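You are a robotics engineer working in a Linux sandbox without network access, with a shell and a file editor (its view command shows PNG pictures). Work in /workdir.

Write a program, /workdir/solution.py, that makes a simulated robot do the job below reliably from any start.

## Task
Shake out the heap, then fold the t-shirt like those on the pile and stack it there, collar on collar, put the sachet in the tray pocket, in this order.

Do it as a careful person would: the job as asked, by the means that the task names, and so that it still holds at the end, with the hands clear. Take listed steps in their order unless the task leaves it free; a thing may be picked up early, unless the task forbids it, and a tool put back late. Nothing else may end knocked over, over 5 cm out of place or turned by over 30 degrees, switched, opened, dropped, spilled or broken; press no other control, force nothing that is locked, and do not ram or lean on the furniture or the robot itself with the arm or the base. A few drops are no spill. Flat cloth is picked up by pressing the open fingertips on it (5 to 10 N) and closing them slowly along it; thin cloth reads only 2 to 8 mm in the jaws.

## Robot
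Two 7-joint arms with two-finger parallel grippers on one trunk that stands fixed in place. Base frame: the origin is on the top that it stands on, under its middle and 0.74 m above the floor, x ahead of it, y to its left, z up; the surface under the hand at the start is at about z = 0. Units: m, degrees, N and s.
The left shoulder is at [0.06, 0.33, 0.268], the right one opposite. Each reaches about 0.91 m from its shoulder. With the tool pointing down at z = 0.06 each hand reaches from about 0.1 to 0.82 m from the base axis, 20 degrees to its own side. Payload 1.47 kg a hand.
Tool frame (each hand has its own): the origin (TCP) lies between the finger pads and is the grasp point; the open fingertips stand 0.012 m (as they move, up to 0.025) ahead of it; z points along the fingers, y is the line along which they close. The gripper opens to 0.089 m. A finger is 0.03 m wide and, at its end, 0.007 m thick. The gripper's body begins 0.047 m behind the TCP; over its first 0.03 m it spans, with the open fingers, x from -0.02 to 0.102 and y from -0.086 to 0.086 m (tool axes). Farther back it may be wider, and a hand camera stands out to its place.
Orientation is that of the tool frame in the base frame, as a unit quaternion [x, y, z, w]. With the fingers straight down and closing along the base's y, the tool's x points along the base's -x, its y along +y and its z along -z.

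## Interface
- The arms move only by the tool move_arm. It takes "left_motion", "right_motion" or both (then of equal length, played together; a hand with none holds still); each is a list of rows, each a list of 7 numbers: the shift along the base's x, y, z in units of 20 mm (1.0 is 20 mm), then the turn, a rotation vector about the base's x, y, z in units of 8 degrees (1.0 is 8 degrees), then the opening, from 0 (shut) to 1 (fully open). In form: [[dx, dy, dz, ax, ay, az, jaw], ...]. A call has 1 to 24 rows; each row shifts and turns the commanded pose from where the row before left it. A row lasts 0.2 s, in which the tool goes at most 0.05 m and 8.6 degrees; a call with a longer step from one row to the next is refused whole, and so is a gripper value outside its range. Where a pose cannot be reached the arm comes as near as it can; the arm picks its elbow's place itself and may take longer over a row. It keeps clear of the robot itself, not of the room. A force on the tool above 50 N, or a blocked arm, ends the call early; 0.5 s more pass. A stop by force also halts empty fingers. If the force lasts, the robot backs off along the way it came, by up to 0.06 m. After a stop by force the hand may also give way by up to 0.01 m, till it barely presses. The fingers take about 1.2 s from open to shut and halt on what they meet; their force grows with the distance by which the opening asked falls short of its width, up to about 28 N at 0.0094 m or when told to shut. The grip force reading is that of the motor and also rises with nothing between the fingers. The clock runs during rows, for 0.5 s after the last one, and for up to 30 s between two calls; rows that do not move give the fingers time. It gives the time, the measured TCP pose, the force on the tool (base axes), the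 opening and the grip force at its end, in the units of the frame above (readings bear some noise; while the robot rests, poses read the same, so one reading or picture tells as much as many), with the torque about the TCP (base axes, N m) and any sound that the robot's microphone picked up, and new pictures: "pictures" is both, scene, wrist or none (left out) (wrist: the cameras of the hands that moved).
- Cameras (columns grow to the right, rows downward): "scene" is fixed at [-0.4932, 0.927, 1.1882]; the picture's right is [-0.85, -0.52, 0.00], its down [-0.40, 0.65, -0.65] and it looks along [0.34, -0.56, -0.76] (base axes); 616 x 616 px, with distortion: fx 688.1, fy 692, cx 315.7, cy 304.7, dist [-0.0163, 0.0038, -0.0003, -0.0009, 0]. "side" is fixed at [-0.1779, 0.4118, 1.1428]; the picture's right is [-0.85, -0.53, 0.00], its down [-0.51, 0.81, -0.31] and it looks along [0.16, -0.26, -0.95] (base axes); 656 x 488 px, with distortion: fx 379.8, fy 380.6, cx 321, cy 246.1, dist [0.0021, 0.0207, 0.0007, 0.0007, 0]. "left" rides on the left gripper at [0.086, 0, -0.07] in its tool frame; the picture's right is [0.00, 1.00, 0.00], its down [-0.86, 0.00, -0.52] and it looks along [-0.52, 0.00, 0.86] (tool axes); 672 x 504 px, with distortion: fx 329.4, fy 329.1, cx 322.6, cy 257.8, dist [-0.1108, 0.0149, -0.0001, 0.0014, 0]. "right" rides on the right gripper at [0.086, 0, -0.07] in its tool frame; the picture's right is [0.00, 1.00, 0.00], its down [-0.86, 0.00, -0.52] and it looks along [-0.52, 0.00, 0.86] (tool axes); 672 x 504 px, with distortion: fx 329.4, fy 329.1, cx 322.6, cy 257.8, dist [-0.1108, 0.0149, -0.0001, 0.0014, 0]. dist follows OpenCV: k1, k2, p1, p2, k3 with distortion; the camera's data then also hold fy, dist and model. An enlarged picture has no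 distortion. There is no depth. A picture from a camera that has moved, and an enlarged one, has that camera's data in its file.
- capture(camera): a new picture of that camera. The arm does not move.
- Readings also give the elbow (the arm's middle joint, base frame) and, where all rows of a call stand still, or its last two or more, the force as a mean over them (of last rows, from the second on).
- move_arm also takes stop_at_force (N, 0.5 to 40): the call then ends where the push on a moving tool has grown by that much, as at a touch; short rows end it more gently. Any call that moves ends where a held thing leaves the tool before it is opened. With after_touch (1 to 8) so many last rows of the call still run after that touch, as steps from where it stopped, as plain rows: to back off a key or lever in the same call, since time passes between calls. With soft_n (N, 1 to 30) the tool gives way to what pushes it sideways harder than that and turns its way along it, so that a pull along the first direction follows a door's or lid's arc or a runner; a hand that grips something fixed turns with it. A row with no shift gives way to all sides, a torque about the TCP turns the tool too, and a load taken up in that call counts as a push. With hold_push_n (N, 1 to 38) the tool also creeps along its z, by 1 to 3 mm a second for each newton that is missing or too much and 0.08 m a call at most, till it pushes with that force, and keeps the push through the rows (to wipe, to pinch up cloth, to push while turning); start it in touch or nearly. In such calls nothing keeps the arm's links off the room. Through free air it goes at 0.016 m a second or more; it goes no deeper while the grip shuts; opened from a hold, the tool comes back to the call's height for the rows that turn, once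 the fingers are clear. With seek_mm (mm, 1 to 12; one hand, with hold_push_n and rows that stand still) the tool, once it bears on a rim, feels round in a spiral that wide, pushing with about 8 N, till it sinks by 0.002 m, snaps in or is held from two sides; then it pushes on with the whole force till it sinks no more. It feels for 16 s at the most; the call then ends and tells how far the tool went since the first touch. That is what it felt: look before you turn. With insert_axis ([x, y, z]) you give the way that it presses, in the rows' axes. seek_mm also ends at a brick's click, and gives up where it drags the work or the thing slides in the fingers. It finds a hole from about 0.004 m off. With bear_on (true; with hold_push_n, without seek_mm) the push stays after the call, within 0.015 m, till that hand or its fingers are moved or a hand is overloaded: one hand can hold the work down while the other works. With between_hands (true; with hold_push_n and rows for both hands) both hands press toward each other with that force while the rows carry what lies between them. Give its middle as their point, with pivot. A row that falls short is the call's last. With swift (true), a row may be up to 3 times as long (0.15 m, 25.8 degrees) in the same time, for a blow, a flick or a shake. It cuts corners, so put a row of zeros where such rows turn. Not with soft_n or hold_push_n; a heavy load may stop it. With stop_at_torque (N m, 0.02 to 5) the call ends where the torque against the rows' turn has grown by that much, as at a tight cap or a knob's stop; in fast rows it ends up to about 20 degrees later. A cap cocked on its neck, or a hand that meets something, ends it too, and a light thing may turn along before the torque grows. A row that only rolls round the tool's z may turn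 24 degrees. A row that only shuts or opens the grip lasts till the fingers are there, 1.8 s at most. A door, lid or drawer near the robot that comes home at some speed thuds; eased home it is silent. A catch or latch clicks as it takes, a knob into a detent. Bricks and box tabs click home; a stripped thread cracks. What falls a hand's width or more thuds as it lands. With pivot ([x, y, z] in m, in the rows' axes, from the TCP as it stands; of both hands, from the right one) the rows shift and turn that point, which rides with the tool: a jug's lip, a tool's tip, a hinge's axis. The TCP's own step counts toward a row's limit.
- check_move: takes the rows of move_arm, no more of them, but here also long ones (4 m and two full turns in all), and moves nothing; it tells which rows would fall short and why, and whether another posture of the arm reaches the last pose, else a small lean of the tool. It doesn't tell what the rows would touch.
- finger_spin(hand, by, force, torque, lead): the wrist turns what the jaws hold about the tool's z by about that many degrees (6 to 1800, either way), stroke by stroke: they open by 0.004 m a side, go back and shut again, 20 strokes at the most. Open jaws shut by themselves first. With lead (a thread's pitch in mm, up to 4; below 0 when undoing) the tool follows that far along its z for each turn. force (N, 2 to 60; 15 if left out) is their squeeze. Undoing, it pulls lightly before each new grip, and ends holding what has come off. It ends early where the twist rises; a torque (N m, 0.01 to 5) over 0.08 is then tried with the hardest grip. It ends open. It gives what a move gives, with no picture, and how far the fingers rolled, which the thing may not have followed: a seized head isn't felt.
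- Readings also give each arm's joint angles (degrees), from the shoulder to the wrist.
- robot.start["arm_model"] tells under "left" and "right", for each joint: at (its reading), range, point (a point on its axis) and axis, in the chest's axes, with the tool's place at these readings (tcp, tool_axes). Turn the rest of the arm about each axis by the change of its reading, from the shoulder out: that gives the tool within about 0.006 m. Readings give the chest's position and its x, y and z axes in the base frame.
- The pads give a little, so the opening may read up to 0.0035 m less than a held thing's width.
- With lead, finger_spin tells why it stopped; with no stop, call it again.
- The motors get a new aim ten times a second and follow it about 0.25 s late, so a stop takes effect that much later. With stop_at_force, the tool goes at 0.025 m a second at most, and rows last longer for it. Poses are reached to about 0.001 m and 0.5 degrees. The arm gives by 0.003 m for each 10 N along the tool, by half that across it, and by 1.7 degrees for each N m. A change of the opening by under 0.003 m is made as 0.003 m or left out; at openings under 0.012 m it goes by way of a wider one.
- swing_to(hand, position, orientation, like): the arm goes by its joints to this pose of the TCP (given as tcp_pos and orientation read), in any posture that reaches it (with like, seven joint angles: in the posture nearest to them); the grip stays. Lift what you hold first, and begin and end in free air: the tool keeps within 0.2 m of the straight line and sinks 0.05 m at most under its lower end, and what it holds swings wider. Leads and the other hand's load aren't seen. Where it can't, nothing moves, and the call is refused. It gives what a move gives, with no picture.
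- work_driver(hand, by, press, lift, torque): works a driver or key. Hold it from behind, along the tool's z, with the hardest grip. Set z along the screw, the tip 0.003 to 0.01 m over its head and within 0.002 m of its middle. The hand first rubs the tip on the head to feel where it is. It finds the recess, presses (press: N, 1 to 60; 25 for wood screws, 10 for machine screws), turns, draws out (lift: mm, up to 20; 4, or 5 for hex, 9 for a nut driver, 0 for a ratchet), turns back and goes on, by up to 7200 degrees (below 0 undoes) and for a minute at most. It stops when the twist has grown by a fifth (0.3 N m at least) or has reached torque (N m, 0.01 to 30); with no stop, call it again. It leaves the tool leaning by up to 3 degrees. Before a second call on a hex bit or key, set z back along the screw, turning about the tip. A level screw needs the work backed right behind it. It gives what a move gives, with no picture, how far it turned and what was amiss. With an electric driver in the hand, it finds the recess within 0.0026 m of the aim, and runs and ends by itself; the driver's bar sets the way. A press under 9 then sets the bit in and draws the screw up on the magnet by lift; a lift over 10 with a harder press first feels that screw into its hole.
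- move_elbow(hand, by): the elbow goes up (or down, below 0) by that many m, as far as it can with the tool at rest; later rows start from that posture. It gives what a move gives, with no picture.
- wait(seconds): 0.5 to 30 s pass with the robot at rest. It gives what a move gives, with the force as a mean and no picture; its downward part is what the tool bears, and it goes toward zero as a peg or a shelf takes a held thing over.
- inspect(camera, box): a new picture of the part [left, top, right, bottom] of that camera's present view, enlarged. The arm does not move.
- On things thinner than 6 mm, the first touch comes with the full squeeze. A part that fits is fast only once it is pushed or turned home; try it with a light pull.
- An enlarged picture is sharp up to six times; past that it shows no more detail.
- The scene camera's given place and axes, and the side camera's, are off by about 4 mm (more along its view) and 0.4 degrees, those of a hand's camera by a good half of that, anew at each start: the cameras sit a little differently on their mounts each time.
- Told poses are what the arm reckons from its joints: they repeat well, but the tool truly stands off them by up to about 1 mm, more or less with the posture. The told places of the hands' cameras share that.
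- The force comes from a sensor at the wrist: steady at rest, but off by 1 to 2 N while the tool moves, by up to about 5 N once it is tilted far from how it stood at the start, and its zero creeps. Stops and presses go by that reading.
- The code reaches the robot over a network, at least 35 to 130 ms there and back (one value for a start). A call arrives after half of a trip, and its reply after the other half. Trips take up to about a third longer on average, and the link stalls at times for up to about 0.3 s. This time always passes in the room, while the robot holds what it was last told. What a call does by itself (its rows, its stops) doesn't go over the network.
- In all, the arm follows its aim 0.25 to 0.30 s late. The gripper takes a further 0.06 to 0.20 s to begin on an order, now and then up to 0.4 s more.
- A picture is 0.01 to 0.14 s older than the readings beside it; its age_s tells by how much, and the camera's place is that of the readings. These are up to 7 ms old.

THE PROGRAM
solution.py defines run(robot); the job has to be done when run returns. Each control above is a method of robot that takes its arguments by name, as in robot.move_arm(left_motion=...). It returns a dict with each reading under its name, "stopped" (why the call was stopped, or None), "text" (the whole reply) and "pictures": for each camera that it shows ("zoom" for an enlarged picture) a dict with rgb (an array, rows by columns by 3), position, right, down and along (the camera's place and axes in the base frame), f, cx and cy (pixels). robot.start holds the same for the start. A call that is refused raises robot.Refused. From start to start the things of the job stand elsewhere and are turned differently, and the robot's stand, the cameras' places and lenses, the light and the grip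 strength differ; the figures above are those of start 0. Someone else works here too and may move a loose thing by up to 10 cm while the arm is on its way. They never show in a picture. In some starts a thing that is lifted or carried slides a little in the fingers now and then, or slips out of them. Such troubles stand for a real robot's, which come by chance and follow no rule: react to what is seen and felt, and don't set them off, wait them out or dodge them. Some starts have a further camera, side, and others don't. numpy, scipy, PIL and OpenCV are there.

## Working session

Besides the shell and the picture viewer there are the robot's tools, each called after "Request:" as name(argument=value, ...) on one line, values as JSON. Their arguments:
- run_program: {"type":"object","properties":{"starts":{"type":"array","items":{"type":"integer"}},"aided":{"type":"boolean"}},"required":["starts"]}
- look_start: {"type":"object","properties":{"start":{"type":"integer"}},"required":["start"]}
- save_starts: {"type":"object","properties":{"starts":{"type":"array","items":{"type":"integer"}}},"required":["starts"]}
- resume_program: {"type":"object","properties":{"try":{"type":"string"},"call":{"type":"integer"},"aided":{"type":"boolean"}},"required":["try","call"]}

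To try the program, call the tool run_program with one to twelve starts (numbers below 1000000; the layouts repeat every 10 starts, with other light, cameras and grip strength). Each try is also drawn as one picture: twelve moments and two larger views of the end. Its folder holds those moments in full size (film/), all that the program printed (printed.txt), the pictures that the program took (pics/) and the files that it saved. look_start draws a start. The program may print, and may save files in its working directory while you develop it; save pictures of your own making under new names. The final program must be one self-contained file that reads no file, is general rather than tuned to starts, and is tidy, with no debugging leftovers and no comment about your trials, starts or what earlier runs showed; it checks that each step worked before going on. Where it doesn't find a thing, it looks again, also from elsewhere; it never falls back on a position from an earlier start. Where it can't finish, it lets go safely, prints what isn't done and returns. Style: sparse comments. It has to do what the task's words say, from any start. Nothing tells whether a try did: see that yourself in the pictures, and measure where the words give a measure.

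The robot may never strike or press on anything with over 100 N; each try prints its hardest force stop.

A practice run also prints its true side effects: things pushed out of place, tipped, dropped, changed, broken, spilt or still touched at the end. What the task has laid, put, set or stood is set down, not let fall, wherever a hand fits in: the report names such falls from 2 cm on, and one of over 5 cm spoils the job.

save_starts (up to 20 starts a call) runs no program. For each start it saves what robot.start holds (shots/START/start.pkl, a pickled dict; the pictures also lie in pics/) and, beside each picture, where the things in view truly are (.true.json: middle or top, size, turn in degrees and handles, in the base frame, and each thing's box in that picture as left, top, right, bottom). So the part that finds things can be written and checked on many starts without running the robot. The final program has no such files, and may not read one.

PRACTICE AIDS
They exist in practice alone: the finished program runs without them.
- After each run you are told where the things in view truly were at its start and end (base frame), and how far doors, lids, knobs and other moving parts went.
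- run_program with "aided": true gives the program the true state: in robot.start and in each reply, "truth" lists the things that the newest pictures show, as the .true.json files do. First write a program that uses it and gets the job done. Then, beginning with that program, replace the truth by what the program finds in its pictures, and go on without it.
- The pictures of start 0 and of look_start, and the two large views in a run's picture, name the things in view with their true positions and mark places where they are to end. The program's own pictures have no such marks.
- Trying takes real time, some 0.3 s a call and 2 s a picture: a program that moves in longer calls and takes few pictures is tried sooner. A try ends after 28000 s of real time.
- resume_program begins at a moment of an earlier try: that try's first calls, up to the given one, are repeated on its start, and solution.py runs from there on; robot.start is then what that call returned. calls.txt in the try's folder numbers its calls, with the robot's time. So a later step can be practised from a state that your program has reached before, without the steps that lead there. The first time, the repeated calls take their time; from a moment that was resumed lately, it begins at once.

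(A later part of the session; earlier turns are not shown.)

View /workdir/view/a.jpg

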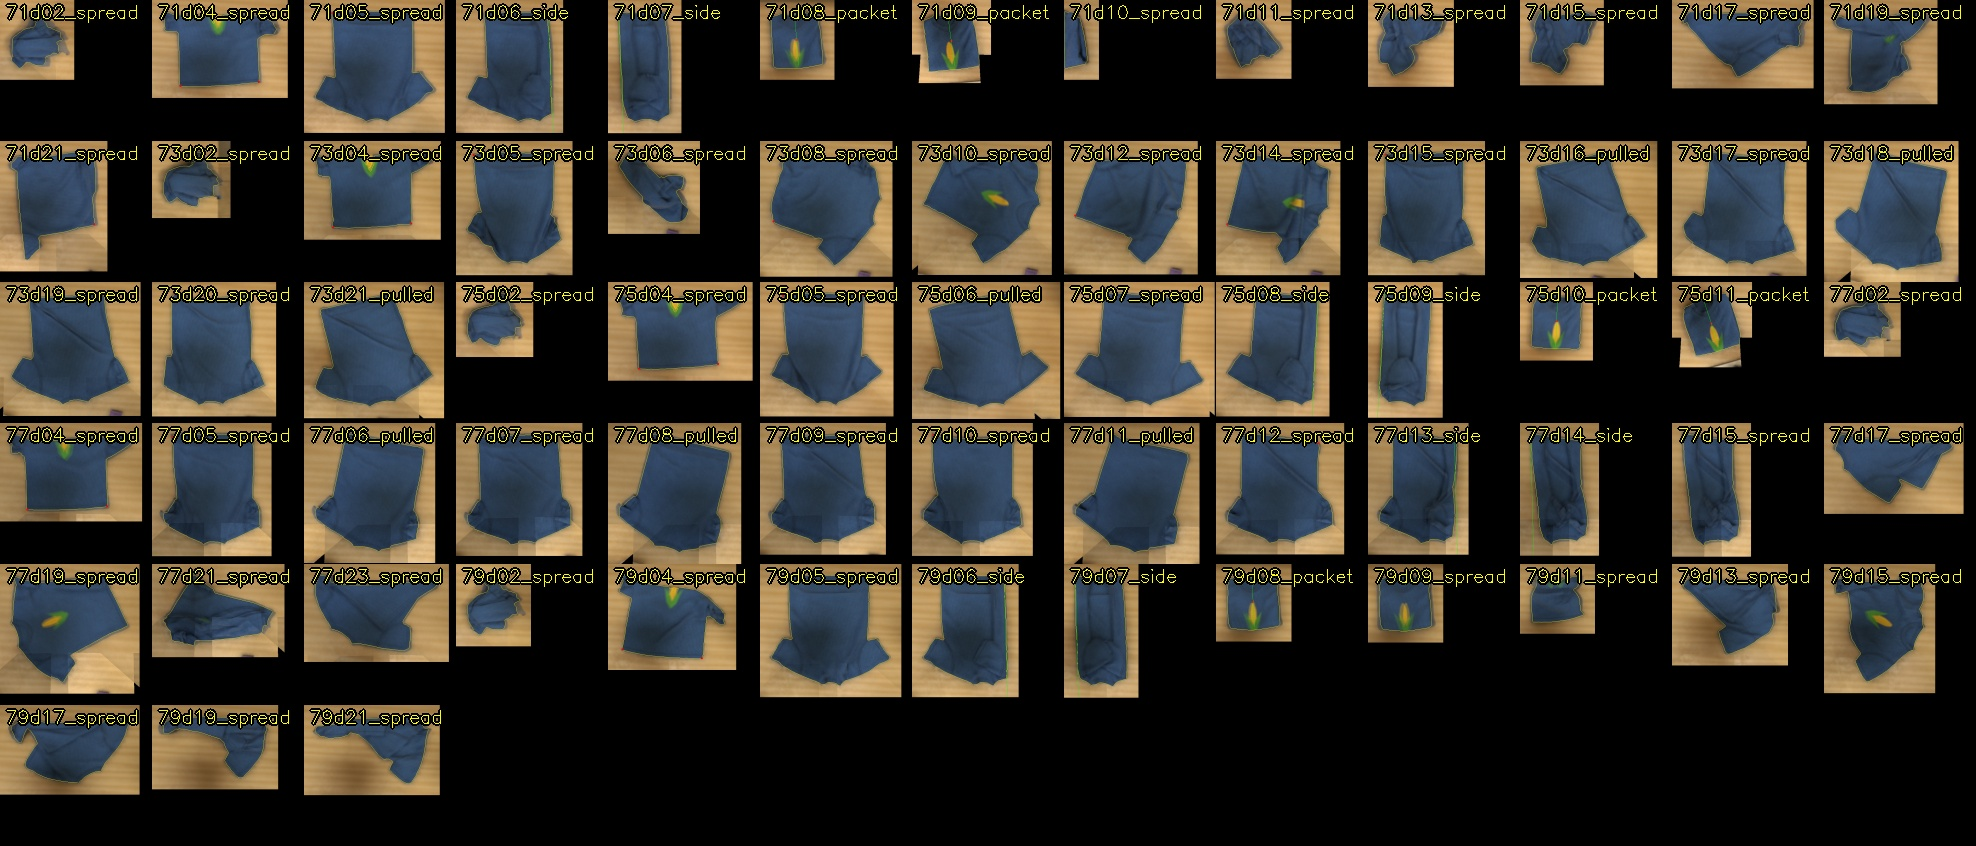

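```bash
cd /workdir && wc -l dev/parts/*.py && cat dev/parts/a_vision.py
```

```text
  325 dev/parts/a_vision.py
  274 dev/parts/b_arms.py
  513 dev/parts/c_job.py
   42 dev/parts/dbg.py
 1154 total
"""Shake out a t-shirt, fold it like those on the pile, stack it there, and put the sachet in the tray pocket."""
from itertools import permutations
from types import SimpleNamespace

import cv2
import numpy as np
from scipy import ndimage
from scipy.spatial.transform import Rotation as Rot

SIDE = {'left': 1, 'right': -1}
OTHER = {'left': 'right', 'right': 'left'}
OUTSIDE = {'left': 270, 'right': 90}
OPEN = 0.089
BODY, SLEEVE = 0.87, 1.36  # half the width of a spread t-shirt, in widths of a folded one


class Failed(Exception):
    """A step did not work."""


def unit(degrees):
    return np.array([np.cos(np.radians(degrees)), np.sin(np.radians(degrees))])


def heading(vector):
    return float(np.degrees(np.arctan2(vector[1], vector[0])))


def wrap(degrees, about=0.0, period=360.0):
    return about + (degrees - about + period / 2) % period - period / 2


class Frame:
    """Axes on the table: a runs along the heading, b to its left."""

    def __init__(self, origin, turn=0.0):
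        self.origin, self.turn = np.array(origin, float), turn
        self.axes = np.array([unit(turn), unit(turn + 90)])

    def __call__(self, a, b=0.0):
        return self.origin + np.stack(np.broadcast_arrays(a, b), -1) @ self.axes

    def local(self, xy):
        return (np.asarray(xy) - self.origin) @ self.axes.T


# ---------------------------------------------------------------- pictures

def project(pic, points):
    d = points - np.array(pic['position'])
    depth = np.maximum(d @ pic['along'], 1e-3)
    x, y = d @ pic['right'] / depth, d @ pic['down'] / depth
    k1, k2, p1, p2, k3 = pic.get('dist', [0] * 5)
    r2 = np.minimum(x * x + y * y, 3)
    gain = 1 + k1 * r2 + k2 * r2 ** 2 + k3 * r2 ** 3
    u = x * gain + 2 * p1 * x * y + p2 * (r2 + 2 * x * x)
    v = y * gain + 2 * p2 * x * y + p1 * (r2 + 2 * y * y)
    return pic['f'] * u + pic['cx'], pic.get('fy', pic['f']) * v + pic['cy']


def unhidden(pic, u, v):
    """Which pixels of a hand's camera lie in the picture and clear of the fingers."""
    rows, columns = pic['rgb'].shape[:2]
    x, y = abs(u - pic['cx']) / pic['f'], (v - pic['cy']) / pic['f']
    inside = (u > 1) & (u < columns - 2) & (v > 1) & (v < rows - 2)
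    if pic.get('holding'):
        return inside & (y < -0.03)
    return inside & (y < 0.62) & ~((y > 0.14) & (x > 0.31) & (x < 0.4 + 1.05 * y))


def blue(r, g, b):
    return (g + b - 2 * r) / (g + b + 2 * r + 20)


def motif(r, g, b):
    return np.maximum(0.8 * g - np.maximum(r, b), np.minimum(0.24 * r - b, g - 0.5 * r)) / (g + 20)


def cloth(r, g, b):
    dark = np.minimum(blue(r, g, b) + 0.07, 0.6 - r / np.percentile(r, 70))
    plain = np.minimum(np.maximum(blue(r, g, b) - 0.08, dark), 0.02 - purple(r, g, b))
    return np.maximum(plain, motif(r, g, b))


def purple(r, g, b):
    return np.minimum((r + b - 2 * g) / (r + b + 2 * g + 20) - 0.045, np.minimum(b - 0.78 * g, r - g) / (g + 20))


def pale(r, g, b):
    return (b - r) / (b + r + 20)


def bright(r, g, b):
    return np.log(r + g + b + 20)


class Plan:
    """Pictures laid onto a level plane at height z, on a grid in the given frame."""

    def __init__(self, pics, frame, a, b, z, step=0.001):
        self.frame, self.step = frame, step
        self.a, self.b = np.arange(*a, step), np.arange(*b, step)
        self.xy = frame(self.a[:, None], self.b[None, :])
        points = np.dstack([self.xy, np.full(self.xy.shape[:2], z)])
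        self.views = []
        for pic in pics:
            u, v = project(pic, points)
            image = cv2.GaussianBlur(np.asarray(pic['rgb'], np.float32), (0, 0), 0.7)
            rgb = cv2.remap(image, u.astype(np.float32), v.astype(np.float32), cv2.INTER_LINEAR)
            self.views.append((np.moveaxis(rgb, -1, 0), unhidden(pic, u, v)))
        self.seen = np.any([seen for _, seen in self.views], axis=0)

    def layers(self, colour):
        return [np.where(seen, colour(*rgb), np.nan) for rgb, seen in self.views]

    def score(self, colour):
        """The least over the views, so that what stands above the plane is not smeared."""
        return np.fmin.reduce(self.layers(colour))

    def area(self, mask):
        return mask.sum() * self.step ** 2

    def blob(self, mask, core, least):
        """The patch of the mask that holds most of the core, without holes."""
        labels, count = ndimage.label(ndimage.binary_opening(mask, iterations=2))
        sizes = ndimage.sum(core, labels, range(1, count + 1)) * self.step ** 2
        if count == 0 or sizes.max() < least:
            return None
        patch = ndimage.binary_closing(labels == 1 + sizes.argmax(), iterations=3)
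        return ndimage.binary_fill_holes(patch)

    def garment(self, where=True):
        mask = (self.score(cloth) > 0) & where
        mask = ndimage.binary_closing(mask, iterations=3)
        return self.blob(mask, self.score(blue) > 0.15, 0.006)

    def at(self, mask, xy):
        index = (self.frame.local(xy) - [self.a[0], self.b[0]]) / self.step
        return ndimage.map_coordinates(mask.astype(np.float32), np.moveaxis(index, -1, 0), order=1)

    def opened(self, mask, radius):
        core = ndimage.distance_transform_edt(mask) * self.step > radius
        return ndimage.distance_transform_edt(~core) * self.step <= radius if core.any() else core


def limits(points, axis, step=0.004):
    """Per slice along the axis: its place, and the least and greatest of the other coordinate."""
    slices = np.floor(points[:, axis] / step).astype(int)
    index = np.unique(slices)
    other = points[:, 1 - axis]
    low, high = (np.array(f(other, slices - index[0] + 1, index - index[0] + 1)) for f in (ndimage.minimum, ndimage.maximum))
    return (index + 0.5) * step, low, high


def square_up(points, turn, first, last):
    """The frame on the middle line of a shape whose sides run along the turn, judged between two shares of its length."""
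    frame = Frame(points.mean(0), turn)
    for _ in range(3):
        a, low, high = limits(frame.local(points), 0)
        use = slice(int(first * len(a)), int(last * len(a)))
        slope, offset = np.polyfit(a[use], (low + high)[use] / 2, 1)
        frame = Frame(frame(0, offset), frame.turn + np.degrees(np.arctan(slope)))
    return frame


def collar(local, sign):
    """The middle between the two points of a collar that lies at that end (1 or -1) of the axis."""
    halves = [local[(0.015 < side * local[:, 1]) & (side * local[:, 1] < 0.075)] for side in (1, -1)]
    return np.mean([half[sign * half[:, 0] > (sign * half[:, 0]).max() - 0.003].mean(0) for half in halves], axis=0)


def box_turn(points, near):
    turn = cv2.minAreaRect((points * 1000).astype(np.float32))[2]
    return wrap(turn, near, 90)


def level(pics, frame, half, heights):
    """The height at which two views of a patch agree best."""
    def match(z):
        plan = Plan(pics, frame, (-half[0], half[0]), (-half[1], half[1]), z, 0.002)
        first, second = (np.array([bright(*rgb), blue(*rgb) * 3]) for rgb, _ in plan.views)
        first, second = (x - ndimage.gaussian_filter(x, (0, 4, 4)) for x in (first, second))
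        both = plan.views[0][1] & plan.views[1][1]
        return (first * second)[:, both].sum() / np.sqrt((first[:, both] ** 2).sum() * (second[:, both] ** 2).sum() + 1e-9)
    return float(max(heights, key=match))


def find_wall(pics):
    plan = Plan(pics, Frame((0, 0)), (0.55, 0.8), (-0.2, 0.3), 0, 0.002)
    profile = np.median(np.nan_to_num(plan.score(bright)), axis=1)
    dip = np.minimum(profile[:-16], profile[16:]) - profile[8:-8]
    return plan.a[8 + dip.argmax()] if dip.max() > 0.12 else np.inf


def find_folded(pics, near, z, turn):
    """Middle, axis and size of the folded garment near a place; the axis is the one nearest to the turn."""
    plan = Plan(pics, Frame(near), (-0.26, 0.26), (-0.26, 0.26), z)
    mask = plan.garment()
    if mask is None:
        return None
    points = plan.xy[mask]
    frame = square_up(points, box_turn(points, turn), 0.15, 0.75)
    local = frame.local(points)
    a, low, high = limits(local, 0)
    b, back, front = limits(local, 1)
    sides = slice(int(0.15 * len(a)), int(0.75 * len(a)))
    width = np.median((high - low)[sides])
    rear, tips = np.median(back[abs(b) < 0.35 * width]), front.max()
    printed = frame.local(plan.xy[mask & (plan.score(motif) > 0)])
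    return SimpleNamespace(
        frame=Frame(frame((rear + tips) / 2), frame.turn), width=width, length=tips - rear, z=z,
        fill=plan.area(mask) / (width * (tips - rear)),
        out=max(high.max() - width / 2, -low.min() - width / 2, rear - back.min()),
        motif=printed.mean(0) - [(rear + tips) / 2, 0] if len(printed) > 300 else None, plan=plan, mask=mask)


def find_tabs(plan, mask):
    """The ends of a crumpled garment, each as a place to grip and its outward direction; blunt ones have no size."""
    body = plan.opened(mask, min(0.055, 0.85 * plan.step * ndimage.distance_transform_edt(mask).max()))
    reach = ndimage.distance_transform_edt(~body) * plan.step
    labels, count = ndimage.label(mask & (reach > 0.004))

    def tab(part, size):
        middle = plan.xy[part].mean(0)
        out = heading(middle - plan.xy[mask & (np.linalg.norm(plan.xy - middle, axis=2) < 0.08)].mean(0))
        frame = Frame(middle, out)
        return SimpleNamespace(at=frame(np.percentile(frame.local(plan.xy[part])[:, 0], 90) - 0.013), out=out, size=size)

    parts = [labels == k for k in range(1, count + 1)]
    tips = [part & (reach > reach[part].max() - 0.03) for part in parts if plan.area(part) > 0.00025]
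    tabs = [tab(tip, plan.area(tip)) for tip in tips]
    for direction in (90, -90, 180):
        along = plan.xy @ unit(direction)
        blunt = tab(mask & (along > along[mask].max() - 0.008), 0)
        if all(np.linalg.norm(blunt.at - other.at) > 0.07 for other in tabs):
            tabs.append(blunt)
    return tabs


def hem_weights(turn, size, step, half):
    """What cloth counts for, cell by cell round the middle of a hem: well along its rim, badly outside a t-shirt's shape."""
    cells = np.arange(-half, half + 1) * step
    a, b = np.moveaxis(Frame((0, 0), turn).local(np.dstack(np.meshgrid(cells, cells, indexing='ij'))), -1, 0) / size
    depth = np.minimum(-a, BODY - abs(b))
    within = (a < 0.03) & (abs(b) - 0.03 < np.interp(-a, [1.33, 1.34, 1.83, 2.47], [BODY, 1.08, SLEEVE, 0.28], right=-1))
    rim = (depth > 0) & (depth < 0.22) & (a > -1)
    weights = within + 0.9 * rim * (size / step) ** 2 / rim.sum()
    weights[(depth < -0.02) & (depth > -0.17) & (a > -1)] = -1.5
    return (weights * (step / size) ** 2 / 0.9).astype(np.float32)


def find_hem(plan, mask, size):
    """The hem of a shirt that folds to this width: its frame (a points out of the cloth), corners and side up."""
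    step, half = 5 * plan.step, 92
    coarse = np.pad(ndimage.uniform_filter(mask.astype(np.float32), 5)[2::5, 2::5], half)
    points, printed = plan.xy[mask], plan.xy[mask & (plan.score(motif) > 0)]
    face_up, area, fits = len(printed) * plan.step ** 2 > 0.0003, plan.area(mask) / size ** 2, []
    for turn in range(-180, 180, 4):
        # The far edge is the one that was held, and a shirt held by its hem comes down in full.
        if area > (3.6 if abs(turn) < 35 else 2.2):
            scores = cv2.matchTemplate(coarse, hem_weights(turn, size, step, half), cv2.TM_CCORR)
            frame = Frame(plan.xy[2::5, 2::5][np.unravel_index(scores.argmax(), scores.shape)], turn)
            if not face_up or abs(frame.local(printed.mean(0))[1]) < 0.4 * size:
                fits.append((scores.max() - area / 0.9, frame))
    score, frame = max(fits, key=lambda fit: fit[0], default=(0, None))
    if score < 0.68:
        return None
    local = frame.local(points)
    local = local[local[:, 0] > -0.4 * size]
    corners = {sign: local[(local @ [1, sign]).argmax()] for sign in (1, -1)}
    return SimpleNamespace(frame=frame, corners=corners, face_up=face_up, score=score)


def find_sachet(pic, z):
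    """Middle, long axis and size of the sachet's top, taken to be at height z."""
    centre = np.array(pic['position']) + np.array(pic['along']) * (z - pic['position'][2]) / pic['along'][2]
    reach = 0.9 * (pic['position'][2] - z)
    plan = Plan([pic], Frame(centre[:2]), (-reach, reach), (-reach, reach), z)
    score = plan.score(purple)
    mask = plan.blob(score > 0, score > 0.035, 0.0006)
    if mask is None:
        return None
    points = plan.xy[mask]
    frame = Frame(points.mean(0), box_turn(points, 0))
    low, high = np.percentile(frame.local(points), [1, 99], axis=0)
    size = high - low
    whole = plan.seen[ndimage.binary_dilation(mask, iterations=4)].all()
    return SimpleNamespace(at=frame(*(low + high) / 2), turn=frame.turn + 90 * (size[1] > size[0]), z=z,
                           length=size.max(), width=size.min(), whole=whole, plan=plan, mask=mask)


def find_pocket(pic, pile, z):
    """The walled pocket behind the pile, with its frame on the outside of the rear wall; b runs along it."""
    frame = pile.frame
    for _ in range(2):
        plan = Plan([pic], frame, (-pile.length / 2 - 0.16, -pile.length / 2 + 0.03), (-0.2, 0.2), z)
        score = plan.score(pale)
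        wood, tray = np.nanpercentile(score[score < 0], [15, 90])
        score = np.where(plan.score(cloth) > 0, np.nan, score)
        mask = plan.blob(score > (wood + tray) / 2, score > tray - 0.02, 0.001)
        if mask is None:
            return None
        local = frame.local(plan.xy[mask])
        b, back, front = limits(local, 1)
        middle = slice(len(b) // 6, -len(b) // 6)
        slope, rear = np.polyfit(b[middle], back[middle], 1)
        a, low, high = limits(local, 0)
        walls = (a > rear + 0.01) & (a < rear + 0.06)
        if not walls.any():
            return None
        side, length = np.median((low + high)[walls]) / 2, np.median((high - low)[walls])
        frame = Frame(frame(0, side), frame.turn - np.degrees(np.arctan(slope)))
    return SimpleNamespace(frame=Frame(frame(rear), frame.turn), length=length, plan=plan, mask=mask,
                           depth=np.median((front - back)[middle]))


def outline(plan, mask, frame):
    """The edges of a laid garment in a frame: side(a, sign) and end(b, sign), with its extent."""
    local = frame.local(plan.xy[mask])
    a, right, left = limits(local, 0)
    b, back, front = limits(local, 1)
    return SimpleNamespace(
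        frame=frame, points=local, plan=plan, mask=mask, hem=np.median(front[abs(b) < 0.07]), neck=back[abs(b) < 0.08].min(),
        side=lambda at, sign: sign * np.interp(at, a, left if sign > 0 else right),
        end=lambda at, sign: np.interp(at, b, front if sign > 0 else back))
```

```bash
cd /workdir && cat dev/parts/b_arms.py
```

```text
# ---------------------------------------------------------------- arms

def tool(yaw, pitch=0.0, roll=0.0):
    """Fingers down, closing across the yaw, camera behind it; pitch and roll tip the fingers along and across the yaw."""
    return Rot.from_euler('ZYX', [yaw, -pitch, roll], degrees=True) * Rot.from_quat([0, 1, 0, 0])


class Chain:
    """Kinematics of one arm, used to choose its posture."""

    def __init__(self, start, hand):
        model, chest = start['arm_model'][hand], np.array(start['chest position'])
        self.rest, self.range, self.side = np.array(model['at']), np.array(model['range']), SIDE[hand]
        self.points, self.tcp = np.array(model['point']) + chest, np.array(model['tcp']) + chest
        self.axes = np.array(model['axis']) / np.linalg.norm(model['axis'], axis=1)[:, None]
        self.tool = Rot.from_matrix(np.array(model['tool_axes']).T).as_matrix()

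    def forward(self, joints):
        turn, shift, points, axes = np.eye(3), np.zeros(3), [], []
        steps = Rot.from_rotvec(self.axes * np.radians(joints - self.rest)[:, None]).as_matrix()
        for point, axis, step in zip(self.points, self.axes, steps):
            points.append(turn @ point + shift)
            axes.append(turn @ axis)
            shift, turn = shift + turn @ (point - step @ point), turn @ step
        return turn @ self.tcp + shift, turn @ self.tool, np.array(points), np.array(axes)

    def balls(self, joints):
        """The arm and its open gripper as balls: their middles and radii."""
        tcp, turn, points, _ = self.forward(joints)
        spine = np.vstack([points[[0, 2, 3, 5, 6]], tcp - 0.09 * turn[:, 2]])
        arm = np.linspace(spine[:-1], spine[1:], 8).reshape(-1, 3)
        hand = tcp + np.array([[0.08, 0, -0.08], [0, 0.06, -0.07], [0, -0.06, -0.07], [0, 0.035, -0.01], [0, -0.035, -0.01]]) @ turn.T
        return np.vstack([arm, hand]), np.r_[[0.05] * len(arm), [0.03] * len(hand)]

    def solve(self, position, orientation, swivel=0.0):
        """Elbow-up joint angles for a pose, and by how much they miss it."""
        goal, found = orientation.as_matrix(), []
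        bearing = -self.side * heading(position - 0.2 * goal[:, 2] - self.points[0])
        for roll in (0, -120, 120):
            joints = np.array([bearing, -10, 0, 110, 0, 70, roll])
            for _ in range(60):
                tcp, turn, points, axes = self.forward(joints)
                error = np.r_[position - tcp, 0.3 * Rot.from_matrix(goal @ turn.T).as_rotvec(),
                              0.01 * np.radians(swivel - joints[2])]
                jacobian = np.vstack([np.cross(axes, tcp - points).T, 0.3 * axes.T, 0.01 * np.eye(7)[2]])
                step = np.degrees(np.linalg.solve(jacobian.T @ jacobian + 1e-5 * np.eye(7), jacobian.T @ error))
                step *= min(1, 20 / (abs(step).max() + 1e-9))
                joints = np.clip(joints + step, self.range[:, 0] + 2, self.range[:, 1] - 2)
                if abs(step).max() < 0.02:
                    break
            found.append((joints, np.linalg.norm(error[:6])))
        return min(found, key=lambda f: f[1] + 2e-6 * abs(f[0][[4, 6]]).sum())


class Arms:
    def __init__(self, robot):
        self.robot, self.now, self.wall = robot, robot.start, np.inf
        start = robot.start
        if 'arm_model' not in start: start = pickle.load(open('/workdir/shots/4/start.pkl', 'rb'))  #dbg
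        self.chains = {hand: Chain(start, hand) for hand in SIDE}
        self.jaw = {hand: self.width(hand) for hand in SIDE}

    def call(self, name, **arguments):
        t0 = time.time()  #dbg
        if COUNT[0] > BUDGET[0]: raise SystemExit('call budget')  #dbg
        try:
            reply = getattr(self.robot, name)(**arguments)
        except self.robot.Refused as refusal:
            log('refused', name, arguments.get('hand'), arguments.get('position'), str(refusal)[:150])  #dbg
            if 'may have moved' in str(refusal):
                self.now = self.robot.wait(seconds=0.5)
            raise Failed(str(refusal)) from None
        trace(name, arguments, reply, time.time() - t0)  #dbg
        if 'left_tcp_pos' in reply:
            self.now = reply
        return reply

    def position(self, hand):
        return np.array(self.now[hand + '_tcp_pos'])

    def orientation(self, hand):
        return Rot.from_quat(self.now[hand + '_orientation'])

    def width(self, hand):
        return self.now[hand + '_gripper_width']

    def joints(self, hand):
        return np.array(self.now[hand + '_joint angles'])

    def gap(self, joints):
        """The room between the arms at these joint angles."""
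        (left, r), (right, s) = (self.chains[hand].balls(joints[hand]) for hand in SIDE)
        return (np.linalg.norm(left[:, None] - right, axis=2) - r[:, None] - s).min()

    def polar(self, hand, at, yaw=None):
        """Bearing and distance of a place from the arm's base, and the wrist's twist for a yaw there (0 to 360)."""
        if yaw is None:
            yaw = heading(-self.orientation(hand).apply([1, 0, 0]))
        offset = at[:2] - self.chains[hand].points[0, :2]
        return np.array([heading(offset), np.linalg.norm(offset), (yaw - heading(offset)) % 360])

    def holds(self, hand):
        return self.jaw[hand] < 0.001 < self.width(hand)

    def check_hold(self, hands):
        for hand in hands:
            if not self.holds(hand):
                raise Failed(f'the {hand} hand holds nothing')

    def off_wall(self, position, orientation, jaw):
        """The position, drawn back as far as the gripper needs to clear the wall."""
        half = 0.066 + 0.24 * jaw
        body = [[x, side * y, z] for x, y, z in ((0.106, 0.025, -0.08), (0.02, half, -0.06), (-0.02, half, -0.06), (-0.06, 0, -0.15))
                for side in (1, -1)]
        return np.array([min(position[0], self.wall - 0.004 - orientation.apply(body)[:, 0].max()), *position[1:]])

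    @staticmethod
    def motion(rows):
        rows = np.array(rows) / [0.02, 0.02, 0.02, 8, 8, 8, OPEN]
        rows[:, 6] = rows[:, 6].clip(0, 1)
        return rows.tolist()

    def play(self, rows, **options):
        """Rows of (shift in m, turn in degrees, opening in m) for each hand; tells whether an asked-for touch ended them."""
        for first in range(0, len(next(iter(rows.values()))), 24):
            motions = {hand + '_motion': self.motion(r[first:first + 24]) for hand, r in rows.items()}
            stopped = self.call('move_arm', **motions, pictures='none', **options)['stopped']
            self.jaw.update({hand: motions[hand + '_motion'][-1][6] * OPEN for hand in rows})
            if stopped and 'as was asked' in stopped:
                return True
            if stopped:
                raise Failed(stopped)
        return False

    def plan(self, paths, speed, turn):
        """Rows through each hand's way points (position, orientation, opening); what is None or left out stays."""
        here = {hand: (self.position(hand), self.orientation(hand), self.jaw[hand]) for hand in paths}
        rows = {hand: [] for hand in paths}
        for points in zip(*paths.values()):
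            there, steps = {}, {}
            for hand, point in zip(paths, points):
                position, orientation, jaw = (old if new is None else new for old, new in zip(here[hand], (*point, None, None)))
                position = self.off_wall(position, orientation, max(jaw, here[hand][2]))
                there[hand] = position, orientation, jaw
                steps[hand] = np.r_[position - here[hand][0], (orientation * here[hand][1].inv()).as_rotvec(degrees=True)]
            seconds = max(max(np.linalg.norm(s[:3]) / speed, np.linalg.norm(s[3:]) / turn) for s in steps.values())
            count = max(1, int(np.ceil(seconds / 0.2)))
            for hand in paths:
                rows[hand] += [[*steps[hand] / count, jaw] for jaw in np.linspace(here[hand][2], there[hand][2], count + 1)[1:]]
            here = there
        return rows, {hand: here[hand][0] for hand in paths}

    def go(self, paths, speed=0.24, **options):
        rows, ends = self.plan(paths, speed, 42)
        touched = self.play(rows, **options)
        if not touched and any(np.linalg.norm(self.position(hand) - ends[hand]) > 0.015 for hand in paths):
            raise Failed('a hand fell short of its place')
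        return touched

    def can_go(self, hand, path):
        rows = self.motion(self.plan({hand: path}, 2.0, 600)[0][hand])
        return 'every row is in reach' in self.call('check_move', **{hand + '_motion': rows})['text']

    def reaches(self, hand, position, orientation):
        return self.chains[hand].solve(np.array(position), orientation)[1] < 0.002

    def stands(self, hand, position, orientation, swivel=0.0):
        return np.linalg.norm(position - self.position(hand)) + 0.1 * (orientation * self.orientation(hand).inv()).magnitude() < 0.006

    def posture(self, hand, position, orientation, swivel=0.0):
        return self.chains[hand].solve(np.array(position), orientation, swivel)[0]

    def swing(self, hand, position, orientation, swivel=0.0):
        if self.stands(hand, position, orientation):
            return
        reply = self.call('swing_to', hand=hand, position=[float(x) for x in position], orientation=orientation.as_quat().tolist(),
                          like=self.posture(hand, position, orientation, swivel).tolist())
        if reply['stopped']:
            raise Failed(reply['stopped'])

    @staticmethod
    def aside(hand):
        return [0.33, 0.3 * SIDE[hand] + 0.05, 0.27], tool(OUTSIDE[hand])

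    def park(self, hand):
        self.swing(hand, *self.aside(hand))

    def room(self, hand, pose):
        """By how much a swing keeps farther from the other arm than a safe gap, or than the gap it starts with."""
        here = {each: self.joints(each) for each in SIDE}
        gaps = [self.gap({**here, hand: joints}) for joints in np.linspace(here[hand], self.posture(hand, *pose), 12)]
        return min(gaps) - min(0.055, gaps[0] - 0.005)

    def place(self, poses):
        """Swings the hands to their poses; where the other arm is in the first one's way, it makes room."""
        rooms = {hand: self.room(hand, pose) for hand, pose in poses.items()}
        first = next((hand for hand in poses if rooms[hand] > 0), max(poses, key=rooms.get))
        if rooms[first] < min(-0.008, self.room(OTHER[first], self.aside(OTHER[first]))):
            log('park for', first, rooms)  #dbg
            self.park(OTHER[first])
        try:
            self.swing(first, *poses[first])
        except Failed:
            self.park(OTHER[first])
            self.swing(first, *poses[first])
        if OTHER[first] in poses:
            if self.room(OTHER[first], poses[OTHER[first]]) < -0.045: log('tight', self.room(OTHER[first], poses[OTHER[first]]))  #dbg
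            self.swing(OTHER[first], *poses[OTHER[first]])

    @staticmethod
    def viewpoint(target, distance, yaw=180, tilt=0):
        """The pose in which the hand's camera looks at the target, tipped from straight down toward the yaw."""
        orientation = tool(yaw, tilt - 31.2)
        return np.array(target) - orientation.apply(np.array([-0.518, 0, 0.855]) * distance + [0.086, 0, -0.07]), orientation

    def picture(self, hand):
        return dict(self.call('capture', camera=hand)['pictures'][hand], holding=self.jaw[hand] < OPEN - 0.005)

    def look(self, hand, *view):
        self.place({hand: self.viewpoint(*view)})
        return self.picture(hand)

    def rise(self, hands, floor=0.0):
        """Straight up, then open and back from the wall."""
        paths = {}
        for hand in hands:
            x, y, z = self.position(hand)
            paths[hand] = [([x, y, max(z, floor + 0.11)],), ([min(x, 0.5), y, max(z, floor + 0.16)], None, OPEN)]
        self.play(self.plan(paths, 0.24, 42)[0])

    def can_pinch(self, grips):
        joints = {hand: self.posture(hand, [*at, 0.06], tool(yaw)) for hand, (at, _, yaw) in grips.items()}
        return all(0.23 < self.polar(hand, at)[1] < 0.715 for hand, (at, _, _) in grips.items()) and self.gap(joints) > -0.003

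    def pinch(self, grips, opening=0.045, keep=1.0, floor=0.0, swivel=None):
        """Picks up cloth with each hand at (place, direction into the cloth, yaw).

        With keep at 1 the inner finger stays where it is and the outer one gathers the edge toward it.
        """
        turns = {hand: tool(yaw, 0, 3 * np.sin(np.radians(inward - yaw))) for hand, (_, inward, yaw) in grips.items()}
        self.place({hand: ([min(at[0], 0.54), at[1], floor + 0.15], turns[hand], (swivel or {}).get(hand, 0))
                    for hand, (at, _, _) in grips.items()})
        for deeper in (0, 0.01):
            paths, rows = {}, {}
            for hand, (at, inward, _) in grips.items():
                at, step = at + deeper * unit(inward), unit(inward) * max(keep * (opening - 0.004) / 12, 0.0002)
                paths[hand] = [([*at, floor + 0.085], turns[hand], opening), ([*at, floor + 0.031],)]
                rows[hand] = ([[0] * 6 + [opening]] * 2 + [[*step, 0, 0, 0, 0, jaw] for jaw in np.linspace(opening, 0, 7)[1:]]
                              + [[0] * 7])
            self.go(paths)
            self.play(rows, hold_push_n=6)
            grips = {hand: grips[hand] for hand in grips if not self.holds(hand)}
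            if not grips:
                return
        raise Failed('the cloth was not picked up')

    def slide(self, hand, path, opening=OPEN, thickness=0.004):
        """Presses the fingertips on cloth at the first (place, yaw) and slides it along the table through the others."""
        at, yaw = path[0]
        self.place({hand: ([min(at[0], 0.54), at[1], 0.15], tool(yaw))})
        tips = 0.025 - 0.013 * (opening / OPEN) ** 2
        self.go({hand: [([*at, 0.085], None, opening), ([*at, thickness + tips + 0.003],)]})
        self.play({hand: [[0] * 6 + [opening]] * 8}, hold_push_n=6)
        z = self.position(hand)[2]
        self.play(self.plan({hand: [([*at, z], tool(yaw)) for at, yaw in path[1:]]}, 0.14, 25)[0], hold_push_n=6)
        self.rise([hand])

    def release(self, slides, gap, floor=0.0):
        """Opens a little and draws the fingers out level, which smooths the gathered cloth."""
        self.go({hand: [(None, None, self.width(hand) + gap)] for hand in slides})
        self.go({hand: [(self.position(hand) + slide,)] for hand, slide in slides.items()}, speed=0.08)
        self.rise(slides, floor)
```

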